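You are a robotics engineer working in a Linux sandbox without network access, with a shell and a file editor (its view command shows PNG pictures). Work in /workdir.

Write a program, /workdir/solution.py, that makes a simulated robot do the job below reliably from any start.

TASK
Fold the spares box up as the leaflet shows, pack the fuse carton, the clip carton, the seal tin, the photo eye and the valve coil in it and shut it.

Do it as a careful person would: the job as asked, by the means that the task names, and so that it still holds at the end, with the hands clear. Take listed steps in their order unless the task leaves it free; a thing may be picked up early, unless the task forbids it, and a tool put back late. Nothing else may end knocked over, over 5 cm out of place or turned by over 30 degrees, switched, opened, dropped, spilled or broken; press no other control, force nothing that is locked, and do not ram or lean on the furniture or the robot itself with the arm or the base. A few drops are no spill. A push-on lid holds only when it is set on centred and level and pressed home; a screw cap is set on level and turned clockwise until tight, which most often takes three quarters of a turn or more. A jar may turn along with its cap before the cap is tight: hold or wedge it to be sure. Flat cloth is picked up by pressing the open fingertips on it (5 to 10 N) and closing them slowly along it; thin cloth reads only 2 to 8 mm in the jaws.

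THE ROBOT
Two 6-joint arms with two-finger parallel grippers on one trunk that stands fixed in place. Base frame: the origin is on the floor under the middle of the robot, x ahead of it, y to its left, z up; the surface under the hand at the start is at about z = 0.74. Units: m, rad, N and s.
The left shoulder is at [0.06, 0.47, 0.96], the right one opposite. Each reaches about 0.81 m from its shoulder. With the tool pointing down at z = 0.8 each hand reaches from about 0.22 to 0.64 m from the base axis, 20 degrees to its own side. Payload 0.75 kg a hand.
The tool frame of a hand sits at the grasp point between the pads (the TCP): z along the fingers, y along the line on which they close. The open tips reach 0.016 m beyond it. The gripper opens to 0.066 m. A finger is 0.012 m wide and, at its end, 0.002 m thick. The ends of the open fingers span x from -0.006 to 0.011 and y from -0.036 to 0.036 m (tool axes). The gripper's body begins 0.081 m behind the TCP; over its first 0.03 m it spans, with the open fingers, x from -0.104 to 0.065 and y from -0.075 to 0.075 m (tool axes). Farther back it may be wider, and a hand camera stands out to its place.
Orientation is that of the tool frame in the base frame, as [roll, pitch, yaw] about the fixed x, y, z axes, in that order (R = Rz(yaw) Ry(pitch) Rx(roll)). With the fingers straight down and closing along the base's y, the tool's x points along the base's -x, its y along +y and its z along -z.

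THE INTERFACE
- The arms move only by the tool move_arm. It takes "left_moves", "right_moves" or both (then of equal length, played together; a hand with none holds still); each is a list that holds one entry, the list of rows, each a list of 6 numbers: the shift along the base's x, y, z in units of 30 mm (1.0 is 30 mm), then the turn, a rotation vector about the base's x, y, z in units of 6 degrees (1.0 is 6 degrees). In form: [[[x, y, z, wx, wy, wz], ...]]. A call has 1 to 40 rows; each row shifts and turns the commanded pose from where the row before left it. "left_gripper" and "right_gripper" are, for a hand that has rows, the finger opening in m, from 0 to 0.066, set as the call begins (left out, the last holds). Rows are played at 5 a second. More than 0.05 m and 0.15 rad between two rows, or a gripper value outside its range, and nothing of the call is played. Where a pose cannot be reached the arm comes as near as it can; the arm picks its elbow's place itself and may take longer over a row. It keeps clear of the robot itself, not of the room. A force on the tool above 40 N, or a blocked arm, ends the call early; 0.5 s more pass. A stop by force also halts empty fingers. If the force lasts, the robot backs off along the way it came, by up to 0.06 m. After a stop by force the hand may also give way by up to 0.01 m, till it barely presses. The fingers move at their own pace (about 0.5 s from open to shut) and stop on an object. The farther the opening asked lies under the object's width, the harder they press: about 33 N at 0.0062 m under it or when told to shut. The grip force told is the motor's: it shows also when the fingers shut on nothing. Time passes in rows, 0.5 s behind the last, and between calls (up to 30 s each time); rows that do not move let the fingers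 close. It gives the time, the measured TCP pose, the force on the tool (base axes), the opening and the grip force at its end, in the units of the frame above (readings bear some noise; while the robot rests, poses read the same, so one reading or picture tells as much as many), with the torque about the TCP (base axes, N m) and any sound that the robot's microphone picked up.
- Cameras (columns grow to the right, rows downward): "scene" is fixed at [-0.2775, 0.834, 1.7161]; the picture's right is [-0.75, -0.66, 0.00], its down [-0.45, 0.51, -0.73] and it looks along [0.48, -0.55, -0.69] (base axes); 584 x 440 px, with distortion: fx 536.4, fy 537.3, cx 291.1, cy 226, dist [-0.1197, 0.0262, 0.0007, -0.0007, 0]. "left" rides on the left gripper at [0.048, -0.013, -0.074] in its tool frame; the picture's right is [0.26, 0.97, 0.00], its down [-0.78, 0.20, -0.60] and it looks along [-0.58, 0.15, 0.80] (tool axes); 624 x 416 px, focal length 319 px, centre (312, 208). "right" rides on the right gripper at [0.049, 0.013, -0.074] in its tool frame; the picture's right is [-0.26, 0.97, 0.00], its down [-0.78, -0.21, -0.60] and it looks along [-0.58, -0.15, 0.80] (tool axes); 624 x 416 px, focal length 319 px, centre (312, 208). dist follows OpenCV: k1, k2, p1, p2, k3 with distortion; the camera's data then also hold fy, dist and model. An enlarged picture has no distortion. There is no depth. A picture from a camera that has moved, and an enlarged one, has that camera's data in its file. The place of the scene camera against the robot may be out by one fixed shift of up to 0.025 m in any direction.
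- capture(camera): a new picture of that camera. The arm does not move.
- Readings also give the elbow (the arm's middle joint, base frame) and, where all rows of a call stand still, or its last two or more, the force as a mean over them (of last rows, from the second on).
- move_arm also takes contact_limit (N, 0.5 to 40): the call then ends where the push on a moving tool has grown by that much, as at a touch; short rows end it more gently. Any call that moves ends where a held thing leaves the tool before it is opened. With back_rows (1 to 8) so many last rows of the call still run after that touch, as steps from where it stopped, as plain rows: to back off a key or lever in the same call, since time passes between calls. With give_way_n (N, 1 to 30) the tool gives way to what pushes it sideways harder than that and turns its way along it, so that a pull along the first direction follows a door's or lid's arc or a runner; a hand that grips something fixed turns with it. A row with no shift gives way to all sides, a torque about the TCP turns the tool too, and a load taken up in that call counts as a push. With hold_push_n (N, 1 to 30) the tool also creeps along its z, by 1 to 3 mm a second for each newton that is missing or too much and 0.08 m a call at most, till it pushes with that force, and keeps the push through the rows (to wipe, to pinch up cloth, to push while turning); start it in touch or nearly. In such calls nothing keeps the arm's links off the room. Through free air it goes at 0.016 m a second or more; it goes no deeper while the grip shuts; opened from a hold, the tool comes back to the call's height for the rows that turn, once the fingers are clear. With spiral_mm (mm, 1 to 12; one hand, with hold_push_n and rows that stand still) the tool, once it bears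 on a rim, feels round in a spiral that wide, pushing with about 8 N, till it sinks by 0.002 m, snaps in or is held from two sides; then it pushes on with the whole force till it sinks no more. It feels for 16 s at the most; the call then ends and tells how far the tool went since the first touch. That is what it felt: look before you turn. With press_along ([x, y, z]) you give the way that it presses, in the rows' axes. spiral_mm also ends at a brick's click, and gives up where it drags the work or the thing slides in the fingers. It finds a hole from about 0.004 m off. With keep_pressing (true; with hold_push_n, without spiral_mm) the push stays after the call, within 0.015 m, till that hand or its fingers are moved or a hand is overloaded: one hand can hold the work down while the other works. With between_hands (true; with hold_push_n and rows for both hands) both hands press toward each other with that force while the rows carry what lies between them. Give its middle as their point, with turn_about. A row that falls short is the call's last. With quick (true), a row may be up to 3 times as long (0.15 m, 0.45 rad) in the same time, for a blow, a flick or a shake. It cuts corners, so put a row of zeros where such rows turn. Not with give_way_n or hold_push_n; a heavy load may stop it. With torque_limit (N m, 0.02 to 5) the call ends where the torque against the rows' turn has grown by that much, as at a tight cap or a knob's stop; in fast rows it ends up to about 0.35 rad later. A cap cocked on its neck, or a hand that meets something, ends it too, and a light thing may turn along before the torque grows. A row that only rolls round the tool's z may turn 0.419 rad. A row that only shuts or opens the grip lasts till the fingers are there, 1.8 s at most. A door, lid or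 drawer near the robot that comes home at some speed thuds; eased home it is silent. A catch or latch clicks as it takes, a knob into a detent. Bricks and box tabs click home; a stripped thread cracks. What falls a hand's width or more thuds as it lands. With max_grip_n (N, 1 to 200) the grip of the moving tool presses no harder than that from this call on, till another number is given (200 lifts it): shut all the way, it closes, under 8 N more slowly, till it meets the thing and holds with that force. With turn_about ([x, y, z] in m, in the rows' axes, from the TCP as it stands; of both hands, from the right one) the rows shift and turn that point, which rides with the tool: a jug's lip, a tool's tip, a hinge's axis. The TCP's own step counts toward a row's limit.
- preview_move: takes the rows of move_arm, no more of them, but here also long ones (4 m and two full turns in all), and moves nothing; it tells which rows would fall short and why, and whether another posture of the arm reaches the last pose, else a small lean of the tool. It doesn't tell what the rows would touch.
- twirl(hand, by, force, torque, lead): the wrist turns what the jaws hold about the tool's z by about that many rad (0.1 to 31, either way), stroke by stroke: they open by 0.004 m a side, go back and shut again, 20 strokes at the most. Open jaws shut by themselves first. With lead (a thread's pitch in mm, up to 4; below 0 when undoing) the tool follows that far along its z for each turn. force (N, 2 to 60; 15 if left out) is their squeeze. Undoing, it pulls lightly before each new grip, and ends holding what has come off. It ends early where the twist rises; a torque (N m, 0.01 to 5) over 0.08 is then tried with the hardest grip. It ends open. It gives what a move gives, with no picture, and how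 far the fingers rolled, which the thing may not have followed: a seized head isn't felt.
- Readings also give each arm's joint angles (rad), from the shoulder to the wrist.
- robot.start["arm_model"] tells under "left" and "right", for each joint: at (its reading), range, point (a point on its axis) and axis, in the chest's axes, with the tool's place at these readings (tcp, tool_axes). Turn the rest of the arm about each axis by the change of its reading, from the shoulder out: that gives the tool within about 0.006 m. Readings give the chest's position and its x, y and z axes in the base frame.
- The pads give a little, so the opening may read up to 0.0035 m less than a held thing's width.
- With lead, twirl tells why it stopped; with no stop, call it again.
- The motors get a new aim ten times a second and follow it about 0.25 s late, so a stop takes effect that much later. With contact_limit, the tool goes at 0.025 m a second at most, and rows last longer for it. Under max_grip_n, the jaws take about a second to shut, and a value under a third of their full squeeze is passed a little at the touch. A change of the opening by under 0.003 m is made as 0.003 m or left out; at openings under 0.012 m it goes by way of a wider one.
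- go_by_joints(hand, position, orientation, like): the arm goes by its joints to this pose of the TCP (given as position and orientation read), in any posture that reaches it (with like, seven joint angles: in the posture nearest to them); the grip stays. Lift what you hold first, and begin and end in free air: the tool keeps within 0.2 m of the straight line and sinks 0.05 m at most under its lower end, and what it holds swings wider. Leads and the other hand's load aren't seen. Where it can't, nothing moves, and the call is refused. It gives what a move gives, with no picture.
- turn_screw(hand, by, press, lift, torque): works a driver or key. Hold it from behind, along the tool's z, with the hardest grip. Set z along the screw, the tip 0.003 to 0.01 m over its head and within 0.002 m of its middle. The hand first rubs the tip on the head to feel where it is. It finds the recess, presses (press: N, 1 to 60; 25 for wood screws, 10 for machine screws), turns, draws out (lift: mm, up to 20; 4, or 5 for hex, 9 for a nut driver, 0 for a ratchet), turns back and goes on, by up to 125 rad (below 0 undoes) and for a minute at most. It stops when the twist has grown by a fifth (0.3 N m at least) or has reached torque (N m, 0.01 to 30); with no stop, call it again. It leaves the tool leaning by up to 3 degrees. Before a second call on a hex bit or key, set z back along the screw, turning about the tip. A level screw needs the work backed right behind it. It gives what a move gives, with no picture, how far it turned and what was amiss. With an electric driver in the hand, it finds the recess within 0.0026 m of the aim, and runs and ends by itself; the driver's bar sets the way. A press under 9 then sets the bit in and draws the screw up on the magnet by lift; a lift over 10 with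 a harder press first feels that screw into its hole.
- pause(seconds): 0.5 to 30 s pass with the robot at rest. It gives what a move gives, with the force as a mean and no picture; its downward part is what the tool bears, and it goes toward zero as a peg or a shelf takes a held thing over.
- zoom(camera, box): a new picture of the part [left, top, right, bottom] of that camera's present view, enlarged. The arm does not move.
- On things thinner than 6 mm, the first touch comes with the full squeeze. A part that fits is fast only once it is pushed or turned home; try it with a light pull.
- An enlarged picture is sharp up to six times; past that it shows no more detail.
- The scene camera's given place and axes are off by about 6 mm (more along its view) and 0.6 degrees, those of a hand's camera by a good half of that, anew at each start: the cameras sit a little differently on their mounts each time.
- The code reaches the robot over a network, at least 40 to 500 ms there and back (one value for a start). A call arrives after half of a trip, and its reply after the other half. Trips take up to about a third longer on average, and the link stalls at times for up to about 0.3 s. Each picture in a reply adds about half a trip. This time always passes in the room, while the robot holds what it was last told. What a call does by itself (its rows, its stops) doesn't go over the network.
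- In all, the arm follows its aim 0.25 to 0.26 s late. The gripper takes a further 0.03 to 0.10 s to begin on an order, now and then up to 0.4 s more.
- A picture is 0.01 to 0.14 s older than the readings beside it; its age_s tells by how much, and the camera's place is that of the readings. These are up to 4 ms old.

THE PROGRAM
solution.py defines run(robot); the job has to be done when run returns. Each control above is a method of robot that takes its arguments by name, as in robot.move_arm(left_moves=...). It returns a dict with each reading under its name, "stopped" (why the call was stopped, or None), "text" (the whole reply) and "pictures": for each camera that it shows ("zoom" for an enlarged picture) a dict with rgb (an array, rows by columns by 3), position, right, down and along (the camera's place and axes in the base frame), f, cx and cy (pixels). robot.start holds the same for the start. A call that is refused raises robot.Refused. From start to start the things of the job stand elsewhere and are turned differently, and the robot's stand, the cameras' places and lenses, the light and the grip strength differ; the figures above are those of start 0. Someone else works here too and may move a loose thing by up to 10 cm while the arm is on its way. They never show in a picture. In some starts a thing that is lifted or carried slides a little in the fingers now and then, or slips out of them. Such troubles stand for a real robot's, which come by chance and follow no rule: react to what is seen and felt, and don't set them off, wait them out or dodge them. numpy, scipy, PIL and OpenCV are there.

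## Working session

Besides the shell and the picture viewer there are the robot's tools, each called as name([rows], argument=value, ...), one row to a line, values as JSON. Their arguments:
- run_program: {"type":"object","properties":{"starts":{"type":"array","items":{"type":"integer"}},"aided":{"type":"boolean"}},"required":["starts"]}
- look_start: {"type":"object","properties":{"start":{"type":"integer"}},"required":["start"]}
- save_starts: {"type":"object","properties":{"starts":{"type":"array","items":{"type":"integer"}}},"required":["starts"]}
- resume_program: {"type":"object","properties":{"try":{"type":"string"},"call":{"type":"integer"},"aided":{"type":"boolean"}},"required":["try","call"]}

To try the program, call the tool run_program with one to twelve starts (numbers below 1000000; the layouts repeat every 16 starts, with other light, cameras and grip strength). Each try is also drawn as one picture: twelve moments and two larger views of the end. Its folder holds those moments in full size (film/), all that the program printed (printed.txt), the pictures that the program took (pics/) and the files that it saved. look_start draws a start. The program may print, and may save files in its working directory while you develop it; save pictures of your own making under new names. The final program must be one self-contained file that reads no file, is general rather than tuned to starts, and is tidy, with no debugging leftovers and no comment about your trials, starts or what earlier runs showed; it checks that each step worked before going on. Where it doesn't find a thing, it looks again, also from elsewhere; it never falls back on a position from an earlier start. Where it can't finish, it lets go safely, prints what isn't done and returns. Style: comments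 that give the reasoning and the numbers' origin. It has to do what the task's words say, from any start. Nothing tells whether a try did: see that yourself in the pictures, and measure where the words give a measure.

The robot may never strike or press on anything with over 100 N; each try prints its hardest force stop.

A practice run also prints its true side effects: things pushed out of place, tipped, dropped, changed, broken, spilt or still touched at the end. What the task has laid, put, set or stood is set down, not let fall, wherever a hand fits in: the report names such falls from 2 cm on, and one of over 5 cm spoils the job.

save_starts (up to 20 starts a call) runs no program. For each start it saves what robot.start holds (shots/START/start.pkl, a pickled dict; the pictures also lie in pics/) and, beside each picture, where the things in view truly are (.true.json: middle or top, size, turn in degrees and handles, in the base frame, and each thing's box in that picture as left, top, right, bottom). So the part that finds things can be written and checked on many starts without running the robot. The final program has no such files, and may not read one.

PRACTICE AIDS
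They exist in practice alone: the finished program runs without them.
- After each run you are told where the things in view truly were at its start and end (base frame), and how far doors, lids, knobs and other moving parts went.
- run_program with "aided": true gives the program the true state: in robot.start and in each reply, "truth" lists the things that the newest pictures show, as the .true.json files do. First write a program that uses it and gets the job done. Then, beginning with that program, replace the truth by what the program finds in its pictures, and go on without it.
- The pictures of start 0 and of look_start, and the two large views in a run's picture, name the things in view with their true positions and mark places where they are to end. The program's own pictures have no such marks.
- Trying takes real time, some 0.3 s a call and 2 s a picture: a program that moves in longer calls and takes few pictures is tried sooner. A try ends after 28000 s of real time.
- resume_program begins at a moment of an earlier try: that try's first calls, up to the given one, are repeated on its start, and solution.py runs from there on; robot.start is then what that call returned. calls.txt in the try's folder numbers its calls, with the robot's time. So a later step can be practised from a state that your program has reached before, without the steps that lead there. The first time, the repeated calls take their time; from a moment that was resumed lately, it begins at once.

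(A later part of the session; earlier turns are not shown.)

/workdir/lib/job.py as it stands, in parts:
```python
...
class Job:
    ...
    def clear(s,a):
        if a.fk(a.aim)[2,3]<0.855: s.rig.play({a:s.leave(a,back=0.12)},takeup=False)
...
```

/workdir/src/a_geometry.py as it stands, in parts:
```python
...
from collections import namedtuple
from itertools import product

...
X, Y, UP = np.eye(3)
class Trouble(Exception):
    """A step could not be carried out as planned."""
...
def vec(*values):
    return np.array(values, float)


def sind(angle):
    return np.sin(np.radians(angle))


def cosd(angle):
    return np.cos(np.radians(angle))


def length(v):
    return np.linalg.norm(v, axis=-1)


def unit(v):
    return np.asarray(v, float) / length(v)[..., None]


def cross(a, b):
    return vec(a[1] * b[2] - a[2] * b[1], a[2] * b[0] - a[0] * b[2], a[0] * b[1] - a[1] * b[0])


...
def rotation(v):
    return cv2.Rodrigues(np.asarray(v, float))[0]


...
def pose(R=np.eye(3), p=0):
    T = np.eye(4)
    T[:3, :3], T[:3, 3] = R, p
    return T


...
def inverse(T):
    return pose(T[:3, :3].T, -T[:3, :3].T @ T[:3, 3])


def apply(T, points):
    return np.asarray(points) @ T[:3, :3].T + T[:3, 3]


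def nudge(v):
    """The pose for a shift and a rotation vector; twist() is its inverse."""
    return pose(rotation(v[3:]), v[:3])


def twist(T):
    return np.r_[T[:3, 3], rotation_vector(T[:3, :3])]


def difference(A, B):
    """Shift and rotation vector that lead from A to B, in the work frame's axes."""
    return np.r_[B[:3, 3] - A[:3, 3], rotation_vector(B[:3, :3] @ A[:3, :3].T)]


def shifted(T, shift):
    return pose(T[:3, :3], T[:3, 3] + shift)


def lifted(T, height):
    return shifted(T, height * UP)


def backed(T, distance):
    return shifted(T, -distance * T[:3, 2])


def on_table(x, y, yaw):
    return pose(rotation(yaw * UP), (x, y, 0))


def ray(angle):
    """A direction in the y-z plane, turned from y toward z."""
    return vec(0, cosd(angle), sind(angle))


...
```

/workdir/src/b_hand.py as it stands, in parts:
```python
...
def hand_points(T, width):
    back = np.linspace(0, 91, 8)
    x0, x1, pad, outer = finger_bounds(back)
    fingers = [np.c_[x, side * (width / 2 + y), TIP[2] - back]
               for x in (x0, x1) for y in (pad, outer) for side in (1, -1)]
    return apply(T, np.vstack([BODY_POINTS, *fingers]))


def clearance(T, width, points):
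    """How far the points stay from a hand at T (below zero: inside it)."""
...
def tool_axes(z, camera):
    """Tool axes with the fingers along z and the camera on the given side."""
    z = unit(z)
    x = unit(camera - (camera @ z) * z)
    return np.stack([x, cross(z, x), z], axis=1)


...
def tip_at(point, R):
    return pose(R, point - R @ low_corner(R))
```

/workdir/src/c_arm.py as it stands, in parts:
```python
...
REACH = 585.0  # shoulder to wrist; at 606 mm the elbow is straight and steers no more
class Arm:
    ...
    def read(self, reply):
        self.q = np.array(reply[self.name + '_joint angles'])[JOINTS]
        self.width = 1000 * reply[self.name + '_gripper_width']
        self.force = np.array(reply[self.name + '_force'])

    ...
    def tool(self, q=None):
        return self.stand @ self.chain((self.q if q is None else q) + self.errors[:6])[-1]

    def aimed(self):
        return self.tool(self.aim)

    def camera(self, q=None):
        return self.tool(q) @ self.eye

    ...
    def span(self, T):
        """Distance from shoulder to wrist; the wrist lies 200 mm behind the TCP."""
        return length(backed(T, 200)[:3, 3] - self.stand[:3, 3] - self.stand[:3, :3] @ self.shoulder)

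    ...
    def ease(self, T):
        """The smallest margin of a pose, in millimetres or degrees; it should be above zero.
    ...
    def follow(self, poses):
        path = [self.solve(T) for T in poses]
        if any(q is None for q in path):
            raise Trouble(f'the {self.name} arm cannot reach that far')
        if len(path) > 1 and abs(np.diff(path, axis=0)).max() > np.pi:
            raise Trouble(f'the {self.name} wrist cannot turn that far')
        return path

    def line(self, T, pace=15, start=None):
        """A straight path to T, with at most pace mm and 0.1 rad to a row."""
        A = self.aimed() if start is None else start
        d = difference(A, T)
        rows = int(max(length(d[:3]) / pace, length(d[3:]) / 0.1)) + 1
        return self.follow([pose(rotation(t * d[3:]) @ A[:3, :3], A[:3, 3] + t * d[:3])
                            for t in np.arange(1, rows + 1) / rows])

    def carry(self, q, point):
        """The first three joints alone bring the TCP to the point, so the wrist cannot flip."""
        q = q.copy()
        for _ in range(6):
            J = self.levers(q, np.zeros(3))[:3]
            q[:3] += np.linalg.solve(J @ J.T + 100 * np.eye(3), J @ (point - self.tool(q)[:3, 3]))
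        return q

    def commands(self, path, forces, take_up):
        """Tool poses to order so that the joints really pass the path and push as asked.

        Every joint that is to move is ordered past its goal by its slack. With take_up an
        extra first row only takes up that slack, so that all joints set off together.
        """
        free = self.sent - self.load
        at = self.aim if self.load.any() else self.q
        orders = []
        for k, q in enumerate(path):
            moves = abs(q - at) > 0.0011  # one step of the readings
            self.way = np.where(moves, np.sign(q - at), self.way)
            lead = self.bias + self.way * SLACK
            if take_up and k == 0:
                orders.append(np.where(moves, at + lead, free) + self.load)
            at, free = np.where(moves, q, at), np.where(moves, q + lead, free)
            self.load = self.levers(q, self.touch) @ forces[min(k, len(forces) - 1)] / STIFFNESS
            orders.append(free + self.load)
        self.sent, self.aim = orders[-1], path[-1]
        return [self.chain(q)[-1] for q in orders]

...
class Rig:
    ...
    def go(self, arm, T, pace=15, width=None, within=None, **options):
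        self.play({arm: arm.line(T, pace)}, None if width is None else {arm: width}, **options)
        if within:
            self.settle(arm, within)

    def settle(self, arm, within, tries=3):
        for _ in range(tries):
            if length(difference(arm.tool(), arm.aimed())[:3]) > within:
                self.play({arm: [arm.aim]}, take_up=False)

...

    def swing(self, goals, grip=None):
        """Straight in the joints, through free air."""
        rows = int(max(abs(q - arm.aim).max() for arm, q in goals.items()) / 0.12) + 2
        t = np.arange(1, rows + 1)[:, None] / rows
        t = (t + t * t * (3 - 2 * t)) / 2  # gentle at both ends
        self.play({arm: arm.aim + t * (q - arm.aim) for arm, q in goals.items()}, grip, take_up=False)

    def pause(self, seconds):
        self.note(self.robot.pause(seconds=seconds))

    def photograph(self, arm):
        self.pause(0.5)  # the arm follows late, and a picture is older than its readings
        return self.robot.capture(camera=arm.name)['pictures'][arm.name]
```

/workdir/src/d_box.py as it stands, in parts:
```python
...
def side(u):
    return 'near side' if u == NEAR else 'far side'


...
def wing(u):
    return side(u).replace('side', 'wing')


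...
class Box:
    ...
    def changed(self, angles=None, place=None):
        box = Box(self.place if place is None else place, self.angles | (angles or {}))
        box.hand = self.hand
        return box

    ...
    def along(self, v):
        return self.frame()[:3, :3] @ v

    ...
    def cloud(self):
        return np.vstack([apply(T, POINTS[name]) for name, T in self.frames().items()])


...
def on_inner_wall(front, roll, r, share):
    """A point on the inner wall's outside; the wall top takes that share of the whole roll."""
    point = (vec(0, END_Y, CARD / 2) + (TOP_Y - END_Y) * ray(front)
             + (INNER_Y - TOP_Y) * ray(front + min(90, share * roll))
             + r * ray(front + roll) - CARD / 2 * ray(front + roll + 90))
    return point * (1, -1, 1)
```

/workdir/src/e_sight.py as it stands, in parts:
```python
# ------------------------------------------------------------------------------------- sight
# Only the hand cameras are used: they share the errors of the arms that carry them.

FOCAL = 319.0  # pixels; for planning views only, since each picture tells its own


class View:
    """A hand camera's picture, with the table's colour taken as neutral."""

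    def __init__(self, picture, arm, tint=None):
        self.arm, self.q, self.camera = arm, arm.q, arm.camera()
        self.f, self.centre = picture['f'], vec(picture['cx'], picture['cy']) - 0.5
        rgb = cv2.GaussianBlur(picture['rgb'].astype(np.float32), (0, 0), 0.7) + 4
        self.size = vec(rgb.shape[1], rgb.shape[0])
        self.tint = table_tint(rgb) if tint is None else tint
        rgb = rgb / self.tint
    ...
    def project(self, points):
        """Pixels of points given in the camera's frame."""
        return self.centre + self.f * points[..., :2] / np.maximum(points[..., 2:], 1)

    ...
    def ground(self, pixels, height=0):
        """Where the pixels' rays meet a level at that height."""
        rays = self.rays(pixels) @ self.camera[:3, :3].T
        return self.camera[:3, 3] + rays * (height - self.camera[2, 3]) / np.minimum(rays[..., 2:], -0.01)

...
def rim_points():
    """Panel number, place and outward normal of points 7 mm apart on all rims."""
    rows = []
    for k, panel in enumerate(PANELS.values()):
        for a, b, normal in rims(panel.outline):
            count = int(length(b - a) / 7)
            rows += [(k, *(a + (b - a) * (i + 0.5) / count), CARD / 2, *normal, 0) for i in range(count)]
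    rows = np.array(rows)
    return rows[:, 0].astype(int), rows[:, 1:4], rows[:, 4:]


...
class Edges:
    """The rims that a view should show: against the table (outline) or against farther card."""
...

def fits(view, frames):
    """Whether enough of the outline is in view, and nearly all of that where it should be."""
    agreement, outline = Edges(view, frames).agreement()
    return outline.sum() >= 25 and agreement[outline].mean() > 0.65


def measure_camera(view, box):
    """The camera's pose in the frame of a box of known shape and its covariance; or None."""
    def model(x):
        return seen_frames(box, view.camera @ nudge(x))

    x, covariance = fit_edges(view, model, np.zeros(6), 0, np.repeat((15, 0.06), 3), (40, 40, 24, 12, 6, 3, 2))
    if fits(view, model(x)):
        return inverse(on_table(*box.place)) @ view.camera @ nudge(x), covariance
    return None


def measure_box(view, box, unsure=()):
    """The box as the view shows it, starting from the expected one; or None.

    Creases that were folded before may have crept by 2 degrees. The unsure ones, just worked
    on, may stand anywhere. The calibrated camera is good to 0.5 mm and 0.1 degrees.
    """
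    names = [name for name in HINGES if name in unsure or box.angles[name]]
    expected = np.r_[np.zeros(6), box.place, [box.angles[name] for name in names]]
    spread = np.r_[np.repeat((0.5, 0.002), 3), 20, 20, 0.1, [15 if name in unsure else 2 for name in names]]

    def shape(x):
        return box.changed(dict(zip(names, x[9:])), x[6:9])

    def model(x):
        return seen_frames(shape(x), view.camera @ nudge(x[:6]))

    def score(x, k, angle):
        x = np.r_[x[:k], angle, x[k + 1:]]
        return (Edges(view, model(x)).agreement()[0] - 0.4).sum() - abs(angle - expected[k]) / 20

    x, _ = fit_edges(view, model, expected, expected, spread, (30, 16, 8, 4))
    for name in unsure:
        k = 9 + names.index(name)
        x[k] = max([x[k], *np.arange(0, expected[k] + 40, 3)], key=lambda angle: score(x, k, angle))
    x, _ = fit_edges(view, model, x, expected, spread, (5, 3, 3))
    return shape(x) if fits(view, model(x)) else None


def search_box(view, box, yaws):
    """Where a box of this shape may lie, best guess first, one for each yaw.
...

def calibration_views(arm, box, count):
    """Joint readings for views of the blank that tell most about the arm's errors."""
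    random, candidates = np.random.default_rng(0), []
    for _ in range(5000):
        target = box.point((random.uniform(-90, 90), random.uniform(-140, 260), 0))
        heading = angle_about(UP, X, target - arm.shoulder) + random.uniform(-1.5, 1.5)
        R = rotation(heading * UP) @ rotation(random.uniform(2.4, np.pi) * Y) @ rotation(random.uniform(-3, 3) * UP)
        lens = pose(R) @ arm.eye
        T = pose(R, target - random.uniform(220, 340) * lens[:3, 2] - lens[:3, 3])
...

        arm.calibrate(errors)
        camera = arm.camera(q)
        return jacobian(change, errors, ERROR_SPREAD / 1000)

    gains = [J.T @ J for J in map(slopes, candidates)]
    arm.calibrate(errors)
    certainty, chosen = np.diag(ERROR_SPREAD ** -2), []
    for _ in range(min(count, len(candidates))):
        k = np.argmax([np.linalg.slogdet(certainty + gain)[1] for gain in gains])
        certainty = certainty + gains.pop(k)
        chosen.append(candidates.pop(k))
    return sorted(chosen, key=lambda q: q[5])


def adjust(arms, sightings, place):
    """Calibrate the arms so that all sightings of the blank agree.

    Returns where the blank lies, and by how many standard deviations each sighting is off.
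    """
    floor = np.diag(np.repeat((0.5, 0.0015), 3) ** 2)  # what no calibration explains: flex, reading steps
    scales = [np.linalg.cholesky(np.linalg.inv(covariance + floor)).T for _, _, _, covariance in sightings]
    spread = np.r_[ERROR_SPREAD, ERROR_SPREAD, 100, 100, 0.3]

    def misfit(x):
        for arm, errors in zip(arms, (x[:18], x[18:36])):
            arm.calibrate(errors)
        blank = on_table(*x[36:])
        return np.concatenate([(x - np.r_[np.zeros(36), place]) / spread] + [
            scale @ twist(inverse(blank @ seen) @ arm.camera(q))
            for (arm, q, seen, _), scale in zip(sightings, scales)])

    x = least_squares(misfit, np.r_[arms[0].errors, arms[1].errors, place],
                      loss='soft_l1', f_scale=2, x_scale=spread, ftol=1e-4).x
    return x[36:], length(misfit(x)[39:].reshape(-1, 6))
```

View /tmp/a.png

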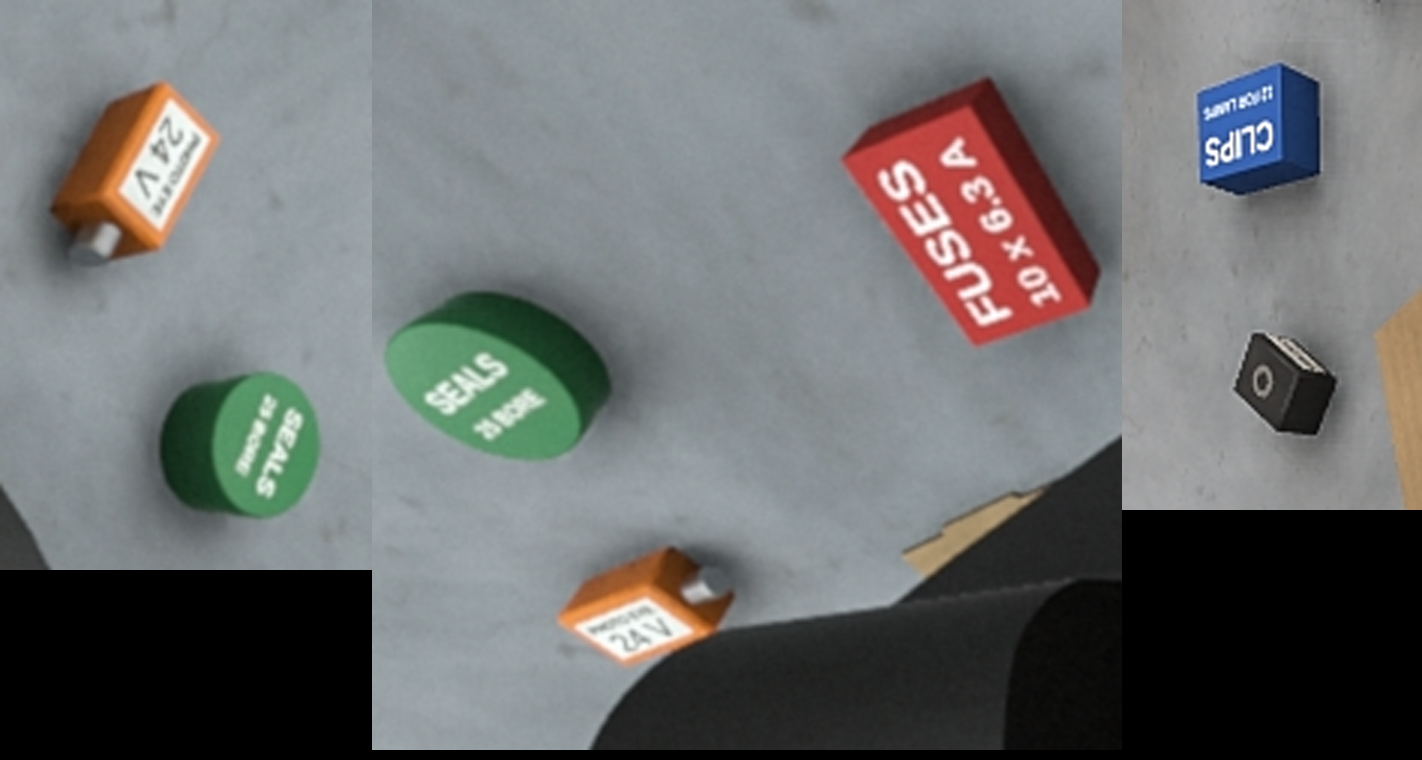

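```bash
cd /workdir; python - <<'E'
import re
s=open('src/e_sight.py').read()
s=s.replace('''FOCAL = 319.0  # pixels; for planning views only, since each picture tells its own


class View''','''
class View''')
s=s.replace('''def fits(view, frames):
    """Whether enough of the outline is in view, and nearly all of that where it should be."""
    agreement, outline = Edges(view, frames).agreement()
    return outline.sum() >= 25 and agreement[outline].mean() > 0.65
''','''def outline_share(view, frames):
    """How much of the outline in view lies where it should; nothing if too little is in view."""
    agreement, outline = Edges(view, frames).agreement()
    return agreement[outline].mean() if outline.sum() >= 25 else 0
''')
s=s.replace('''def measure_camera(view, box):
    """The camera's pose in the frame of a box of known shape and its covariance; or None."""''','''def sight_blank(view, box):
    """Where the camera truly is against the flat blank."""''')
s=s.replace('''    if fits(view, model(x)):
        return inverse(on_table(*box.place)) @ view.camera @ nudge(x), covariance
    return None
''','''    camera = inverse(on_table(*box.place)) @ view.camera @ nudge(x)
    return Sighting(view.arm, view.q, camera, covariance, outline_share(view, model(x)))
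''')
s=s.replace("return shape(x) if fits(view, model(x)) else None","return shape(x) if outline_share(view, model(x)) > GOOD_SHARE else None")
s=s.replace('''# Only the hand cameras are used: they share the errors of the arms that carry them.
''','''# Only the hand cameras are used: they share the errors of the arms that carry them.

GOOD_SHARE = 0.65  # of an outline that has to match; the rest may lie in shade or before other things
Sighting = namedtuple('Sighting', 'arm q camera covariance share')
''')
s=s.replace('''scales = [np.linalg.cholesky(np.linalg.inv(covariance + floor)).T for _, _, _, covariance in sightings]''','''scales = [np.linalg.cholesky(np.linalg.inv(s.covariance + floor)).T for s in sightings]''')
s=s.replace('''            scale @ twist(inverse(blank @ seen) @ arm.camera(q))
            for (arm, q, seen, _), scale in zip(sightings, scales)])''','''            scale @ twist(inverse(blank @ s.camera) @ s.arm.camera(s.q)) for s, scale in zip(sightings, scales)])''')
s+='''

# The parts in the task's order. Size: of the coloured body, without plug or pins. Hue: in
# degrees, None for black. Slot: x and row in the box. Three narrow parts share the right row
# and two broad ones the left, which leaves room for a finger on both sides of each.
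Part = namedtuple('Part', 'name size hue slot')
PARTS = [Part('fuse carton', (56, 36, 20), 0, (0, -1)),
         Part('clip carton', (60, 40, 20), 220, (32, 1)),
         Part('seal tin', (48, 48, 19), 135, (-32, 1)),
         Part('photo eye', (48, 30, 20), 23, (48, -1)),
         Part('valve coil', (36, 30, 22), None, (-48, -1))]
Lie = namedtuple('Lie', 'pose size')  # the pose's origin is under the part's middle, x along it
AROUND = np.array([(cosd(a), sind(a)) for a in range(0, 360, 15)])


def is_round(size):
    return size[0] == size[1]


def corners(size):
    outline = AROUND if is_round(size) else product((-1, 1), repeat=2)
    return np.array([(x / 2, y / 2, z) for x, y in outline for z in (0, 1)]) * size


def colour_mask(view, hue):
    hues, saturation, value = cv2.split(cv2.cvtColor(view.rgb.astype(np.float32), cv2.COLOR_RGB2HSV))
    if hue is None:
        return (value < 0.55) & (saturation * value < 0.12)
    # Red and orange lie near each other and near the card's hue of 32, but card is paler.
    spread, least = (11, 0.6) if hue == 23 else (11, 0.4) if hue == 0 else (30, 0.28)
    return (abs((hues - hue + 180) % 360 - 180) < spread) & (saturation > least) & (value > 0.1)


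def measure_part(view, part):
    """How the part lies, from the blob of its colour whose hull fits its shape; or None."""
    mask = cv2.morphologyEx(colour_mask(view, part.hue).astype(np.uint8), cv2.MORPH_CLOSE, np.ones((3, 3)))
    to_camera, (long, broad, high) = inverse(view.camera), part.size
    best, lie = 1.8, None  # a blurred edge is off by up to 1 mm; a partly hidden part by more
    for contour in cv2.findContours(mask, cv2.RETR_EXTERNAL, cv2.CHAIN_APPROX_SIMPLE)[0]:
        hull = cv2.convexHull(contour)[:, 0].astype(float)
        middle = view.ground((hull.min(axis=0) + hull.max(axis=0)) / 2, high / 2)
        pixel = apply(to_camera, middle)[2] / view.f
        extent = np.ptp(hull, axis=0).max() * pixel
        within_reach = 170 < middle[0] < 760 and abs(middle[1]) < 660
        if not (within_reach and broad < extent < 2.2 * long and 0 < hull.min() and (hull < view.size - 1).all()):
            continue
        support = (hull @ AROUND.T).max(axis=0)
        # A part that has fallen may lie on its side; that has to fit clearly better.
        for size, handicap in ((part.size, 0), ((long, high, broad), 0.5)):
            def misfit(x, points=corners(size)):
                pixels = view.project(apply(to_camera @ on_table(*x), points))
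                return ((pixels @ AROUND.T).max(axis=0) - support) * pixel

            for yaw in (0, 0.8, 1.6, 2.4):
                x = least_squares(misfit, (*middle[:2], yaw), x_scale=(1, 1, 0.05), ftol=1e-3, max_nfev=15).x
                error = np.sqrt(np.mean(misfit(x) ** 2)) + handicap
                if error < best:
                    best, lie = error, Lie(on_table(*x), size)
    return lie
'''
open('src/e_sight.py','w').write(s)

s=open('src/c_arm.py').read()
a=s.index('    def swing(self'); b=s.index('    def pause(self')
s=s[:a]+s[b:]
s=s.replace('''    def commands(self, path''','''    def glide(self, start, end):
        """Through free air: the TCP on a straight line, the wrist's joints evenly."""
        a, b = self.tool(start)[:3, 3], self.tool(end)[:3, 3]
        rows = int(max(abs(end - start).max() / 0.14, length(b - a) / 40)) + 1
        return [self.carry(start + t * (end - start), a + t * (b - a)) for t in np.arange(1, rows + 1) / rows]

    def commands(self, path''')
open('src/c_arm.py','w').write(s)
E
cat > src/f_bench.py <<'E'
# --------------------------------------------------------------------------------- the bench

MIDDLE_X = 375.0  # both arms reach all of the box here, and the hands clear the robot's platform
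PIN_FORCE = 18.0  # more than the crease's moment asks, yet safely under the robot's force stop


def finger_pose(box, tip, z, closing, width, camera):
    """One fingertip at tip and the other that far along the closing line; all in box axes."""
    closing = unit(box.along(closing))
    x = cross(closing, box.along(z))
    R = tool_axes(cross(x, closing), x * np.sign(x @ box.along(camera)))
    return tip_at(box.point(tip) + closing * width / 2, R)


def leaning_pose(box, arm, tip, z, closing, width, camera, toward, least=0):
    """The same, with the wrist leant about the closing line as far as the arm's reach asks."""
    def at(lean):
        return finger_pose(box, tip, unit(z) * cosd(lean) - toward * sind(lean), closing, width, camera)

    leans = np.arange(least, 46, 5)
    return at(np.interp(20 - REACH, [-arm.span(at(lean)) for lean in leans], leans))


def grip_pose(box, tip, z, camera):
    """The middle between the fingertips at tip; all in box axes."""
    R = tool_axes(box.along(z), box.along(camera))
    return pose(R, box.point(tip) - R @ TIP)


def pressing_pose(arm, point, tilt, swing=0, roll=0):
    """Shut fingertips on the point, with the wrist tilted toward the arm's shoulder."""
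    away = rotation(swing * UP) @ unit((point - arm.shoulder) * (1, 1, 0))
    R = tool_axes(away * sind(tilt) - UP * cosd(tilt), cross(UP, away))
    return tip_at(point, R @ rotation(roll * UP))


def viewing_pose(arm, target, heading, slant, distance):
    """The target shows 15 degrees above the picture's middle, where no finger hides it."""
    sight = heading * sind(slant) - UP * cosd(slant)
    R = tool_axes(sight, -heading) @ tool_axes(arm.mount[:3, :3] @ vec(0, -sind(15), cosd(15)), X).T
    return pose(R, target - distance * sight - R @ arm.mount[:3, 3])


class Bench(Rig):
    """What is known of the box and the parts, and the moves that all steps share."""

    def __init__(self, robot):
        super().__init__(robot)
        self.box = None
        self.near_x = None  # where a panel's edge is put to be pinched from the robot's side
        self.lies = {}  # how each part lay when it was last seen
        self.tints = {}
        self.pins = {}  # for an arm that pins the box, the step that it does so for

    def arm_at(self, end):
        """The arm on the side of the box's FRONT or BACK."""
        return self.left if end * self.box.hand > 0 else self.right

    def other(self, arm):
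        return self.right if arm is self.left else self.left

    # ---- getting about

    def way_out(self, arm, q):
        """Up until the box is cleared, then toward the arm's own side; the wrist stays as it is."""
        start = arm.tool(q)[:3, 3]
        top = self.box.cloud()[:, 2].max() if self.box else 0
        rise = max(0, max(120, top + 45) - start[2])
        aside = arm.side * 80 * np.clip((250 - arm.side * start[1]) / 150, 0, 1) * Y
        shares = np.linspace(0, 1, int(rise / 25) + 2)[1:] ** 1.4  # setting off gently
        shifts = [*np.outer(shares, rise * UP), rise * UP + aside / 2, rise * UP + aside]
        return [q := arm.carry(q, start + shift) for shift in shifts]

    def travel(self, arm, T, width):
        self.pins.pop(arm, None)
        goal, = arm.follow([T])
        up, down = self.way_out(arm, arm.aim), self.way_out(arm, goal)[::-1]
        path = arm.glide(up[-1], down[0]) + down[1:] + [goal]
        if arm.aimed()[2, 3] > 200:
            path = arm.glide(arm.aim, down[0]) + down[1:] + [goal]
        elif abs(width - arm.width) > 3:  # the fingers move only once they are clear
            self.play({arm: up}, take_up=False)
        else:
            path = up + path
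        self.play({arm: path}, {arm: width}, take_up=False, max_grip_n=200)

    def withdraw(self, *arms):
        """Hands that are near the box go up and to their own sides."""
        near = [arm for arm in arms if arm.aimed()[2, 3] < 115 or arm.side * arm.aimed()[1, 3] < 170]
        for arm in near:
            self.pins.pop(arm, None)
        if near:
            self.play({arm: self.way_out(arm, arm.aim) for arm in near}, take_up=False)

    def park(self, arm):
        self.travel(arm, pose(tool_axes(-UP, -X), (320, arm.side * 400, 260)), OPEN)

    def let_go(self):
        """From any state: stop pushing, loosen the fingers, back off along them, withdraw."""
        self.pins.clear()
        for arm in self.arms:
            if arm.tool()[2, 3] < 200:
                self.play({arm: [arm.q]}, push={arm: np.zeros(3)})
                loose = {arm: arm.width + 8} if arm.width > 1 else None
                away = arm.carry(arm.q, backed(arm.tool(), 40)[:3, 3])
                self.play({arm: [arm.q] * 2 + arm.glide(arm.q, away)}, loose, {arm: np.zeros(3)}, max_grip_n=200)
        self.withdraw(*self.arms)

    # ---- looking

    def view(self, arm):
        view = View(self.photograph(arm), arm, self.tints.get(arm))
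        self.tints[arm] = view.tint  # from the first picture, which shows mostly table
        return view

    def views(self, arm, target, heading, distance):
        """Pictures of the target, each from another side."""
        other = self.other(arm)
        obstacles = np.vstack([hand_points(other.aimed(), other.width)] + ([self.box.cloud()] if self.box else []))
        for turn in (0, 0.6, -0.6, 1.2, -1.2):
            for slant in (25, 15, 35, 45):
                T = viewing_pose(arm, target, rotation(turn * UP) @ heading, slant, distance)
                if T[0, 3] > 250 and arm.ease(T) > 0 and clearance(T, OPEN, obstacles) > 25:
                    self.travel(arm, T, OPEN)
                    yield self.view(arm)
                    break

    def see(self, end, y, expected=None):
        """Measure the box about that y, with the arm at that end. expected: creases just worked."""
        arm, expected = self.arm_at(end), expected or {}
        self.box = box = self.box.changed(expected)
        for view in self.views(arm, box.point((0, y, 20)), -arm.side * Y, 320):
            found = measure_box(view, box, expected)
            if not found:  # it may have been moved
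                place = search_box(view, box, box.place[2] + np.radians(np.arange(-30, 31, 5)))[0]
                found = measure_box(view, box.changed(place=place), expected)
            if found:
                self.box = found
                return
        raise Trouble('the box is not to be made out')

    def find_blank(self):
        for arm, x, y in ((self.left, 420, 30), (self.right, 420, -30), (self.left, 420, 200), (self.right, 420, -200)):
            for view in self.views(arm, vec(x, y, 0), X, 400):
                # The blank looks much the same end for end, so both ways round are tried.
                boxes = [Box(search_box(view, Box((x, y, 0)), np.radians(np.arange(start, start + 180, 5)))[0])
                         for start in (-90, 90)]
                sighting, box = max(((sight_blank(view, box), box) for box in boxes), key=lambda s: s[0].share)
                if sighting.share > GOOD_SHARE:
                    self.box = box
                    return sighting
            self.park(arm)
        raise Trouble('the blank is not to be found')

    def calibrate(self):
        """The first arm looks again at the end, which shows whether the blank has lain still."""
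        for arm in sorted(self.arms, key=lambda arm: -arm.side * arm.tool()[1, 3]):
            self.park(arm)
            self.view(arm)
        for _ in range(3):
            sightings = [self.find_blank()]
            first, guess = sightings[0].arm, self.box.place
            for arm, count in ((first, 7), (self.other(first), 8), (first, 1)):
                for q in calibration_views(arm, self.box, count):
                    self.play({arm: arm.glide(arm.aim, q) + [q]}, take_up=False)
                    sighting = sight_blank(self.view(arm), self.box)
                    sightings += [sighting] * (sighting.share > GOOD_SHARE)
                    place, misfits = adjust(self.arms, sightings, guess)
                    self.box = Box(place)
                self.park(arm)
            if len(sightings) >= 13 and sightings[-1].arm is first and misfits.max() < 8:
                # The blank was laid where the table bears it and nothing is in its way.
                self.near_x = np.clip(place[0] - 150, 255, 275)
                return
        raise Trouble('the views of the blank do not agree')

    # ---- pinning and moving the box

    def pinning_pose(self, arm, box, spots, hands, panel, folds):
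        """The pose to press on one of the spots that leaves most room to the other hand's poses."""
        obstacles = np.vstack([hand_points(T, OPEN) for T in hands] + [box.changed(f).cloud() for f in [{}, *folds]])
        obstacles = obstacles[obstacles[:, 2] > 8][::2]
        best, chosen = -10, None
        for spot, tilt, swing, roll in product(spots, range(8, 49, 8), (0, -0.5, 0.5), (0, -1, 1, -2, 2)):
            T = pressing_pose(arm, box.point((*spot, CARD)), tilt, swing, roll)
            margin = arm.ease(T) - abs(roll) / 2
            if margin > best:
                body = apply(T, BODY_POINTS)
                margin = min(margin, body[:, 2].min(), body[:, 0].min() - ROBOT_FRONT)
            if margin > best:
                margin = min(margin, clearance(T, 0, obstacles) - 5)
            if margin > best:
                best, chosen = margin, T
        if chosen is None:
            raise Trouble(f'there is no room to pin the {panel}')
        return chosen

    def press(self, arm, T, force):
        self.travel(arm, lifted(T, 12), 0)
        self.settle(arm, 3)
        arm.touch = TIP
        path = arm.line(lifted(T, 1), 5)
        self.play({arm: path + path[-1:]}, push={arm: np.outer((0, 0.5, 1), -force * UP)})

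    def drag(self, steps, force):
        """Pressing hands take the box along; the table holds back with 0.3 of their push."""
        pull = {arm: 0.3 * force * unit(poses[-1][:3, 3] - arm.aimed()[:3, 3] + 1e-6) for arm, poses in steps.items()}
        self.play({arm: arm.follow(poses) for arm, poses in steps.items()},
                  push={arm: pull[arm] - force * UP for arm in steps})

    def square(self, goal):
        """Both hands press the blank, on base and lid, and bring it to the goal."""
        start = self.box.place
        spots = {self.arm_at(FRONT): (0, -30, CARD), self.arm_at(BACK): (0, 200, CARD)}

        def pressing(arm, share):
            point = self.box.changed(place=start + share * (goal - start)).point(spots[arm])
            tilts = np.arange(5, 61, 5)
            spans = [-arm.span(pressing_pose(arm, point, tilt)) for tilt in tilts]
            return pressing_pose(arm, point, np.interp(45 - REACH, spans, tilts))

        self.withdraw(*self.arms)
        for arm in spots:
            self.press(arm, pressing(arm, 0), 10)
        rows = int(max(length(difference(pressing(arm, 0), pressing(arm, 1))[:3]) for arm in spots) / 8) + 2
        self.drag({arm: [lifted(pressing(arm, (k + 1) / rows), 1) for k in range(rows)] for arm in spots}, 11)
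        self.box = self.box.changed(place=goal)
        self.withdraw(*self.arms)
        self.see(FRONT, -60)

    def squared_place(self, x, y):
        """The place at x and y, square to the robot; y counts toward the lid."""
        return vec(x, y * self.box.hand, np.pi * np.round(self.box.place[2] / np.pi))

    def set_up(self, step, end, look_at, x, y, spots, hands, panel='base', folds=()):
        """Bring the box to x, y for the arm at that end to work on, and pin it with the other.

        hands(box) gives poses of the working hand, and folds are states of the box, that the
        pinning hand has to keep clear of.
        """
        arm, goal = self.arm_at(-end), self.squared_place(x, y)
        for _ in range(3):
            turned = abs(self.box.place[2] - goal[2]) > np.radians(6)
            shift = np.r_[goal[:2] - self.box.place[:2], 0]
            if not turned and self.pins.get(arm) != step:
                there = self.box.changed(place=(*goal[:2], self.box.place[2]))
                T = shifted(self.pinning_pose(arm, there, spots, hands(there), panel, folds), -shift)
                turned = arm.ease(T) < -10
                if not turned:
                    self.withdraw(self.other(arm))
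                    self.press(arm, T, PIN_FORCE)
                    self.pins[arm] = step
            elif not turned and length(shift) < 12:
                return
            if turned:
                self.square(goal)
                continue
            if length(shift) > 6:
                before = arm.tool()
                self.drag({arm: [shifted(arm.aimed(), t * shift) for t in np.linspace(0, 1, int(length(shift) / 10) + 2)]}, 12)
                self.play({arm: [arm.aim]}, push={arm: -PIN_FORCE * UP}, take_up=False)
                self.box = self.box.changed(place=self.box.place + difference(before, arm.tool())[:3] * (1, 1, 0))
            self.see(end, look_at)
        if self.pins.get(arm) != step:
            raise Trouble('the box does not come into place')

    def until(self, done, step, tries):
        """Repeat a step, which begins from whatever state it finds, until its work is done."""
        reason = 'it springs back'
        for attempt in range(tries):
            if done():
                return
            try:
                step(attempt)
            except Trouble as trouble:
                reason = str(trouble)
                self.let_go()
                self.see(FRONT, -60)
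        if not done():
            raise Trouble(reason)
E
cat > src/g_fold.py <<'E'
# ----------------------------------------------------------------------------------- folding

KEPT = 0.595  # share of the held angle that a crease keeps after HOLD seconds
HOLD = 6.5
LIFTED = 4.5  # an edge this high lets a fingertip under it
# Press and squeeze (N) and tilt of the fingertips' line, for one pinch after another. The
# press must hold the inner tip in place by friction while the squeeze holds the edge.
PINCHES = [(22, 10, 0), (24, 12, -0.6), (24, 12, 0.6), (24, 14, 0)]

# A panel that lies flat, in box axes: a point of its hinge, the ways out to its edge and along
# the hinge toward the working arm, its depth, the side for the hand's camera.
Flat = namedtuple('Flat', 'hinge out along depth camera')


def pinch_pose(box, arm, flat, inner, turn, width):
    return leaning_pose(box, arm, inner, flat.out * sind(turn) - UP * cosd(turn),
                        flat.out * cosd(turn) + UP * sind(turn), width, flat.camera, flat.along)


def pinch(bench, arm, flat, turn, attempt):
    """Raise a flat panel's edge, under which no finger fits yet.

    One fingertip presses just inside the crease, the other stands on the table against the
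    edge. The hand squeezes the panel between them and rolls about the inner tip.
    """
    box, out = bench.box, flat.out
    press, squeeze, rock = PINCHES[attempt % len(PINCHES)]
    width = min(OPEN, flat.depth + 13)
    level = rock - np.degrees(CARD / width)  # the outer tip stands lower by the card's thickness
    inner = flat.hinge + out * (flat.depth + 5 - width) + (CARD + 0.5) * UP

    def push(down):
        return -down * UP - 4 * box.along(out)  # the inward 4 N keep the outer tip at the edge

    bench.travel(arm, pinch_pose(box, arm, flat, inner + 8 * UP, level, width), width)
    bench.settle(arm, 1)
    arm.touch = TIP
    path = arm.line(pinch_pose(box, arm, flat, inner, level, width), 4)
    bench.play({arm: path + path[-1:]}, push={arm: np.outer((0, 0.35, 0.7, 1), -5 * UP)})
    inner = inner - 7 * out
    bench.play({arm: arm.line(pinch_pose(box, arm, flat, inner, level, width), 4)}, push={arm: push(5)})
    bench.play({arm: [arm.aim] * 2}, push={arm: [push(0.6 * press), push(press)]}, take_up=False)
    bench.squeeze(arm, width - 20, squeeze, push={arm: push(press)})

    held = arm.width
    inner = inner + out * (width - held) / 2
    arm.touch = apply(inverse(pinch_pose(box, arm, flat, inner, level, held)), box.point(inner))
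    steps = int(turn / 4.5)
    for k, angle in enumerate(np.linspace(0, turn, steps + 1)[1:], 1):
        x, z = held + 2 - flat.depth * (1 - cosd(angle)), flat.depth * sind(angle)  # from tip to edge
        roll = level + np.degrees(np.arctan2(z, x))
        T = pinch_pose(box, arm, flat, inner, roll, np.hypot(x, z) - 2)
        bench.play({arm: arm.follow([T])}, push={arm: push(press + 6)}, max_grip_n=squeeze + min(4, angle / 4))
        press -= max(0, arm.force[2] - 27)  # well under the force stop
        if arm.width < held - 12:  # the edge has slipped off; what it gained so far is kept
            break
        if k in (steps // 2, steps - 2, steps):
            bench.pause(2.5)
    # The press comes off first, and the fingers open before they roll back.
    bench.play({arm: arm.follow([lifted(T, 1), lifted(T, 3)])}, take_up=False, learn=False)
    back = [pinch_pose(box, arm, flat, inner + height * UP, share * roll, width)
            for share, height in ((1, 6), (1, 8), (0.7, 10), (0.4, 12), (0, 14))]
    bench.play({arm: arm.follow(back)}, {arm: width}, max_grip_n=200)


def sweep_pose(box, arm, flat, angle, tilt, off=0):
    """The open hand's outer finger behind the panel, its tip 12 mm past the edge."""
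    out = flat.out
    outward, inside = out * cosd(angle) + UP * sind(angle), UP * cosd(angle) - out * sind(angle)
    edge = flat.hinge + CARD / 2 * (UP - inside) + flat.depth * outward
    pad = tilt + 6  # the pads lean back by 6 degrees
    tip = edge - 12 * (out * sind(pad) + UP * cosd(pad) if angle < 90 - pad else outward)
    tip[2] = max(tip[2], 2.5)
    return leaning_pose(box, arm, tip + off * out, -out * sind(tilt) - UP * cosd(tilt),
                        UP * sind(tilt) - out * cosd(tilt), OPEN, flat.camera, flat.along, 5)


def sweep(bench, arm, flat, start, end, tilt):
    """Push a raised panel over to the angle end, hold it there and let it come back gently."""
    box = bench.box

    def poses(angles, off=0):
        return [sweep_pose(box, arm, flat, angle, tilt, off) for angle in angles]

    bench.travel(arm, *poses([start], 8), OPEN)
    bench.go(arm, *poses([start], 4), within=2)
    arm.touch = apply(inverse(*poses([90])), box.point(flat.hinge + (flat.depth - 12) * UP))
    angles = np.linspace(start, end, int((end - start) / 7) + 2)
    # The crease takes 4 N at the edge, and it takes as much again to wedge the finger under.
    forces = [box.along(4 * UP * cosd(a) - 4 * flat.out * (sind(a) + max(0, 1 - a / 60))) for a in angles]
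    bench.play({arm: arm.follow(poses(angles))}, push={arm: forces})
    bench.pause(HOLD)
    bench.play({arm: arm.follow(poses(np.linspace(end, 0.45 * end, 7)))}, learn=False)


def fold_flat(bench, name, flat, end, place, spots, panel, stands, tilt=8):
    """Fold a flat panel until it stands within the range given; the arm at that end works."""
    arm, look_at = bench.arm_at(end), flat.hinge[1] + 15 * end
    held = [min(160, (stands[0] + 6) / KEPT)]
    pinches = count()

    def hands(box):
        inner = flat.hinge - 12 * flat.out + CARD * UP
        return ([sweep_pose(box, arm, flat, angle, tilt) for angle in np.linspace(15, held[0], 4)]
                + [pinch_pose(box, arm, flat, inner, 29, OPEN)])

    def step(_):
        bench.set_up(name, end, look_at, *place, spots, hands, panel, [{name: 90}, {name: held[0]}])
        angle = bench.box.angles[name]
        if flat.depth * sind(angle) < LIFTED:
            pinch(bench, arm, flat, 36, next(pinches))
            bench.see(end, look_at, {name: 8})
            return
        sweep(bench, arm, flat, angle, held[-1], tilt)
        bench.see(end, look_at, {name: KEPT * held[-1]})
        short = stands[0] + 3 - bench.box.angles[name]
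        held.append(held[-1] + np.clip(short / KEPT, 0, 6) * (short < 30))

    bench.until(lambda: bench.box.angles[name] >= stands[0], step, 9)


def edge_place(bench, u, reach):
    """The x of the box that puts an edge that far from its middle where it can be pinched."""
    return bench.near_x + reach if u == NEAR else 510 - reach


def fold_side(bench, u):
    flat = Flat(vec(u * SIDE_X, -55, 0), u * X, -Y, SIDE_HEIGHT, -Y)
    spots = [(u * x, y) for x in (-10, 15, 40) for y in (45, 62)]
    fold_flat(bench, side(u), flat, FRONT, (edge_place(bench, u, SIDE_X + SIDE_HEIGHT), -35), spots, 'base', (84, 95))


def fold_wing(bench, u):
    flat = Flat(vec(u * WING_X, 248, 0), u * X, Y, WING_DEPTH, u * Y)
    spots = [(u * x, y) for x in (-15, 5, 25) for y in (165, 178)]
    fold_flat(bench, wing(u), flat, BACK, (edge_place(bench, u, WING_X + WING_DEPTH), -60), spots, 'lid', (89, 100))


def fold_flap(bench):
    """Short of square, so that it later springs against the front wall and holds the lid shut."""
    flat = Flat(vec(0, FLAP_Y, 0), Y, -X, FLAP_DEPTH, -X)
    spots = [(x, y) for x in (-45, -20, 0, 20, 45) for y in (160, 172)]
    fold_flat(bench, 'flap', flat, BACK, (360, -60), spots, 'lid', (68, 84), tilt=25)


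def ear_pose(box, u, v, flip, angle, stand, height=28):
    """Fingers from above on both faces of an ear, 46 mm from its hinge; stand: the side's angle."""
    up = u * X * cosd(stand) + UP * sind(stand)
    outward = v * Y * cosd(angle) + (UP * cosd(stand) - u * X * sind(stand)) * sind(angle)
    return grip_pose(box, vec(u * SIDE_X, v * EAR_Y, CARD / 2) + height * up + 46 * outward, -up, flip * outward)


def fold_ear(bench, u, v):
    """An ear is gripped and turned by the wrist, as a mere push would bend its side instead."""
    name, arm, held = ear(u, v), bench.arm_at(v), 152

    def flip(box, u):
        return max((1, -1), key=lambda f: min(arm.ease(ear_pose(box, u, v, f, a, 89)) for a in (0, held)))

    def hands(box):
        return [ear_pose(box, k, v, flip(box, k), a, 85) for k in (NEAR, FAR) for a in (0, 50, 100, held)]

    def step(attempt):
        spots = [(x, -v * y) for x in (-25, 0, 25) for y in (25, 45, 65)]
        bench.set_up(('ears', v), v, 80 * v, 360, 32 if v == BACK else -52, spots, hands)
        box = bench.box
        start, stand, way, end = max(0, box.angles[name]), box.angles[side(u)], flip(box, u), held + 4 * attempt

        def at(angle, stand=89, height=28):  # the side is kept square: bent outward, it would stay so
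            return ear_pose(box, u, v, way, angle, stand, height)

        bench.travel(arm, at(start, stand, 62), 40)
        bench.go(arm, at(start, stand), within=2)
        bench.squeeze(arm, 0, 15)
        bench.play({arm: arm.follow([at(a, np.interp(a - start, (0, 20), (stand, 89)))
                                     for a in np.linspace(start, end, 22)])})
        bench.settle(arm, 2, 2)
        bench.pause(HOLD + 0.5)
        bench.play({arm: arm.follow([at(a) for a in np.linspace(end, KEPT * end, 9)])})
        bench.play({arm: [arm.aim] + arm.line(at(KEPT * end, height=62))}, {arm: 20}, max_grip_n=200)
        bench.see(v, 80 * v, {name: KEPT * end, side(u): stand})

    bench.until(lambda: bench.box.angles[name] > 78, step, 3)


INNER_WALL = Flat(vec(0, 55 - EDGE_Y, 0), -Y, -X, 55, -X)  # bends at both creases of the wall top
FRONT_CREASES = ('front wall', 'wall top', 'inner wall')


def front_state(box):
    """The front wall's angle, and the roll of the inner wall against it."""
    front, top, inner = (box.angles[name] for name in FRONT_CREASES)
    return front, top + inner


def front_angles(front, roll):
    return dict(zip(FRONT_CREASES, (front, roll / 2, roll / 2)))


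def front_ray(angle):
    return ray(angle) * (1, -1, 1)


def raise_pose(box, arm, front, roll, off=0):
    """The outer finger behind the inner wall's edge. It lies flat at first, to lift the edge."""
    tilt = np.interp(front + roll, (50, 130), (38, 8))
    tip = on_inner_wall(front, roll, EDGE_Y - INNER_Y, 0.45) - 12 * front_ray(max(front + roll, 84 - tilt))
    tip[2] = max(tip[2], 2.5)
    return leaning_pose(box, arm, tip - off * Y, -front_ray(90 - tilt), -front_ray(-tilt), OPEN, -X, -X)


def roll_pose(box, arm, front, roll, tilt, width, off=0):
    """The leading finger on the inner wall, the other outside the front wall."""
    closing = front_ray(180 - tilt)
    lead = on_inner_wall(front, roll, 39, 0.62) - off * Y
    return leaning_pose(box, arm, lead - width * closing, -front_ray(90 - tilt), closing, width, -X, -X)


def raise_front(bench, arm):
    """Crease all three hinges of the front wall in one arc, far enough to get a finger over it."""
    box = bench.box
    way = [(15, 27), (35, 32), (55, 38), (66, 48), (70, 60), (72, 72), (72, 84), (72, 95)]
    start = np.maximum(front_state(box), 0)
    way = [start] + [state for state in way if state[0] > start[0] + 5 or state == way[-1]]
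    bench.travel(arm, raise_pose(box, arm, *start, 18), OPEN)
    bench.settle(arm, 2)
    bench.go(arm, raise_pose(box, arm, *start), within=2)
    arm.touch = TIP
    for a, b in zip(way, way[1:]):
        states = np.linspace(a, b, 5)[1:]
        forces = [box.along(2 * front_ray(front + roll + 90) + 2 * Y * max(0, 1 - front / 40)) for front, roll in states]
        bench.play({arm: arm.follow([raise_pose(box, arm, *state) for state in states])}, push={arm: forces})
        bench.pause(1.5)
    bench.pause(5)
    bench.play({arm: arm.follow([raise_pose(box, arm, *s) for s in np.linspace(way[-1], (40, 45), 6)])}, learn=False)


def roll_front(bench, arm):
    """Stand the front wall against the ears, roll the inner wall over them and lock its tabs."""
    box = bench.box
    front, roll = front_state(box)
    # Roll, tilt of the hand, and play left to the outer finger, which keeps the wall upright.
    way = [(48, 50, 6), (60, 47, 4), (75, 36, 2), (90, 23, 1), (105, 12, 0), (120, 2, 0), (135, -4, 0),
           (150, -7, 0), (165, -10, 1)]
    tilt = np.interp(front + roll - 52, *np.array(way).T[:2])
    bench.travel(arm, roll_pose(box, arm, front, roll, tilt, 60, 14), 60)
    bench.settle(arm, 2)
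    tilts = np.linspace(tilt, np.interp(roll, *np.array(way).T[:2]), 8)
    bench.play({arm: arm.follow([roll_pose(box, arm, f, roll + 2, t, 60)
                                 for f, t in zip(np.linspace(front, 86, 8), tilts)])})
    for angle, tilt, play in (state for state in way if state[0] > roll + 5):
        width = min(OPEN, (on_inner_wall(90, angle, 39, 0.62)[1] + END_Y + CARD / 2 + play) / cosd(tilt))
        bench.go(arm, roll_pose(box, arm, 90, angle, tilt, width), 6, width)
    # The tabs drag over the base, so the wall has to rise by their length as the fingers shut.
    for _ in range(5):
        bench.go(arm, shifted(arm.tool(), box.along((0, -1, 2))), width=0, learn=False)
        if arm.width < 12:
            break
    bench.squeeze(arm, 0, 16)
    top, clicks = arm.aimed(), bench.clicks
    for depth in (3, 6, 9, 12):
        bench.go(arm, lifted(top, -depth), learn=False, max_grip_n=16)
        if bench.clicks >= clicks + 2:
            break
    bench.go(arm, arm.tool(), learn=False)
    bench.squeeze(arm, 30, 200)


def fold_front(bench):
    arm, pinches = bench.arm_at(FRONT), count()

    def hands(box):
        return ([raise_pose(box, arm, 72, 58), pinch_pose(box, arm, INNER_WALL, vec(0, -129, CARD), 42, OPEN)]
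                + [roll_pose(box, arm, 90, *state) for state in ((75, 36, 50), (105, 12, 45), (150, -7, 30))])

    def step(_):
        bench.set_up('front wall', FRONT, -110, 370, -20, list(product((-15, 0, 15), (20, 35, 50))), hands)
        front, roll = front_state(bench.box)
        if on_inner_wall(front, roll, EDGE_Y - INNER_Y, 0.5)[2] < LIFTED:
            pinch(bench, arm, INNER_WALL, 50, next(pinches))
            bench.see(FRONT, -130, front_angles(1, 8))
        elif front < 35 or roll < 32:
            raise_front(bench, arm)
            bench.see(FRONT, -110, front_angles(52, 46))
        else:
            clicks = bench.clicks
            roll_front(bench, arm)
            bench.see(FRONT, -80, front_angles(90, 180) if bench.clicks > clicks else front_angles(55, 105))

    def locked():  # nothing but its tabs would keep the inner wall rolled this far
        front, roll = front_state(bench.box)
        return front > 80 and roll > 160

    bench.until(locked, step, 10)
E
sed -i 's/^from itertools import product/from itertools import count, product/' src/a_geometry.py
sed -i 's/count = int(length(b - a) \/ 7)/n = int(length(b - a) \/ 7)/; s/(i + 0.5) \/ count), CARD \/ 2, \*normal, 0) for i in range(count)/(i + 0.5) \/ n), CARD \/ 2, *normal, 0) for i in range(n)/; s/def calibration_views(arm, box, count)/def calibration_views(arm, box, number)/; s/range(min(count, len(candidates)))/range(min(number, len(candidates)))/' src/e_sight.py
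sed -i 's/for arm, count in ((first, 7)/for arm, number in ((first, 7)/; s/calibration_views(arm, self.box, count)/calibration_views(arm, self.box, number)/' src/f_bench.py
```

```text
(no output)
```

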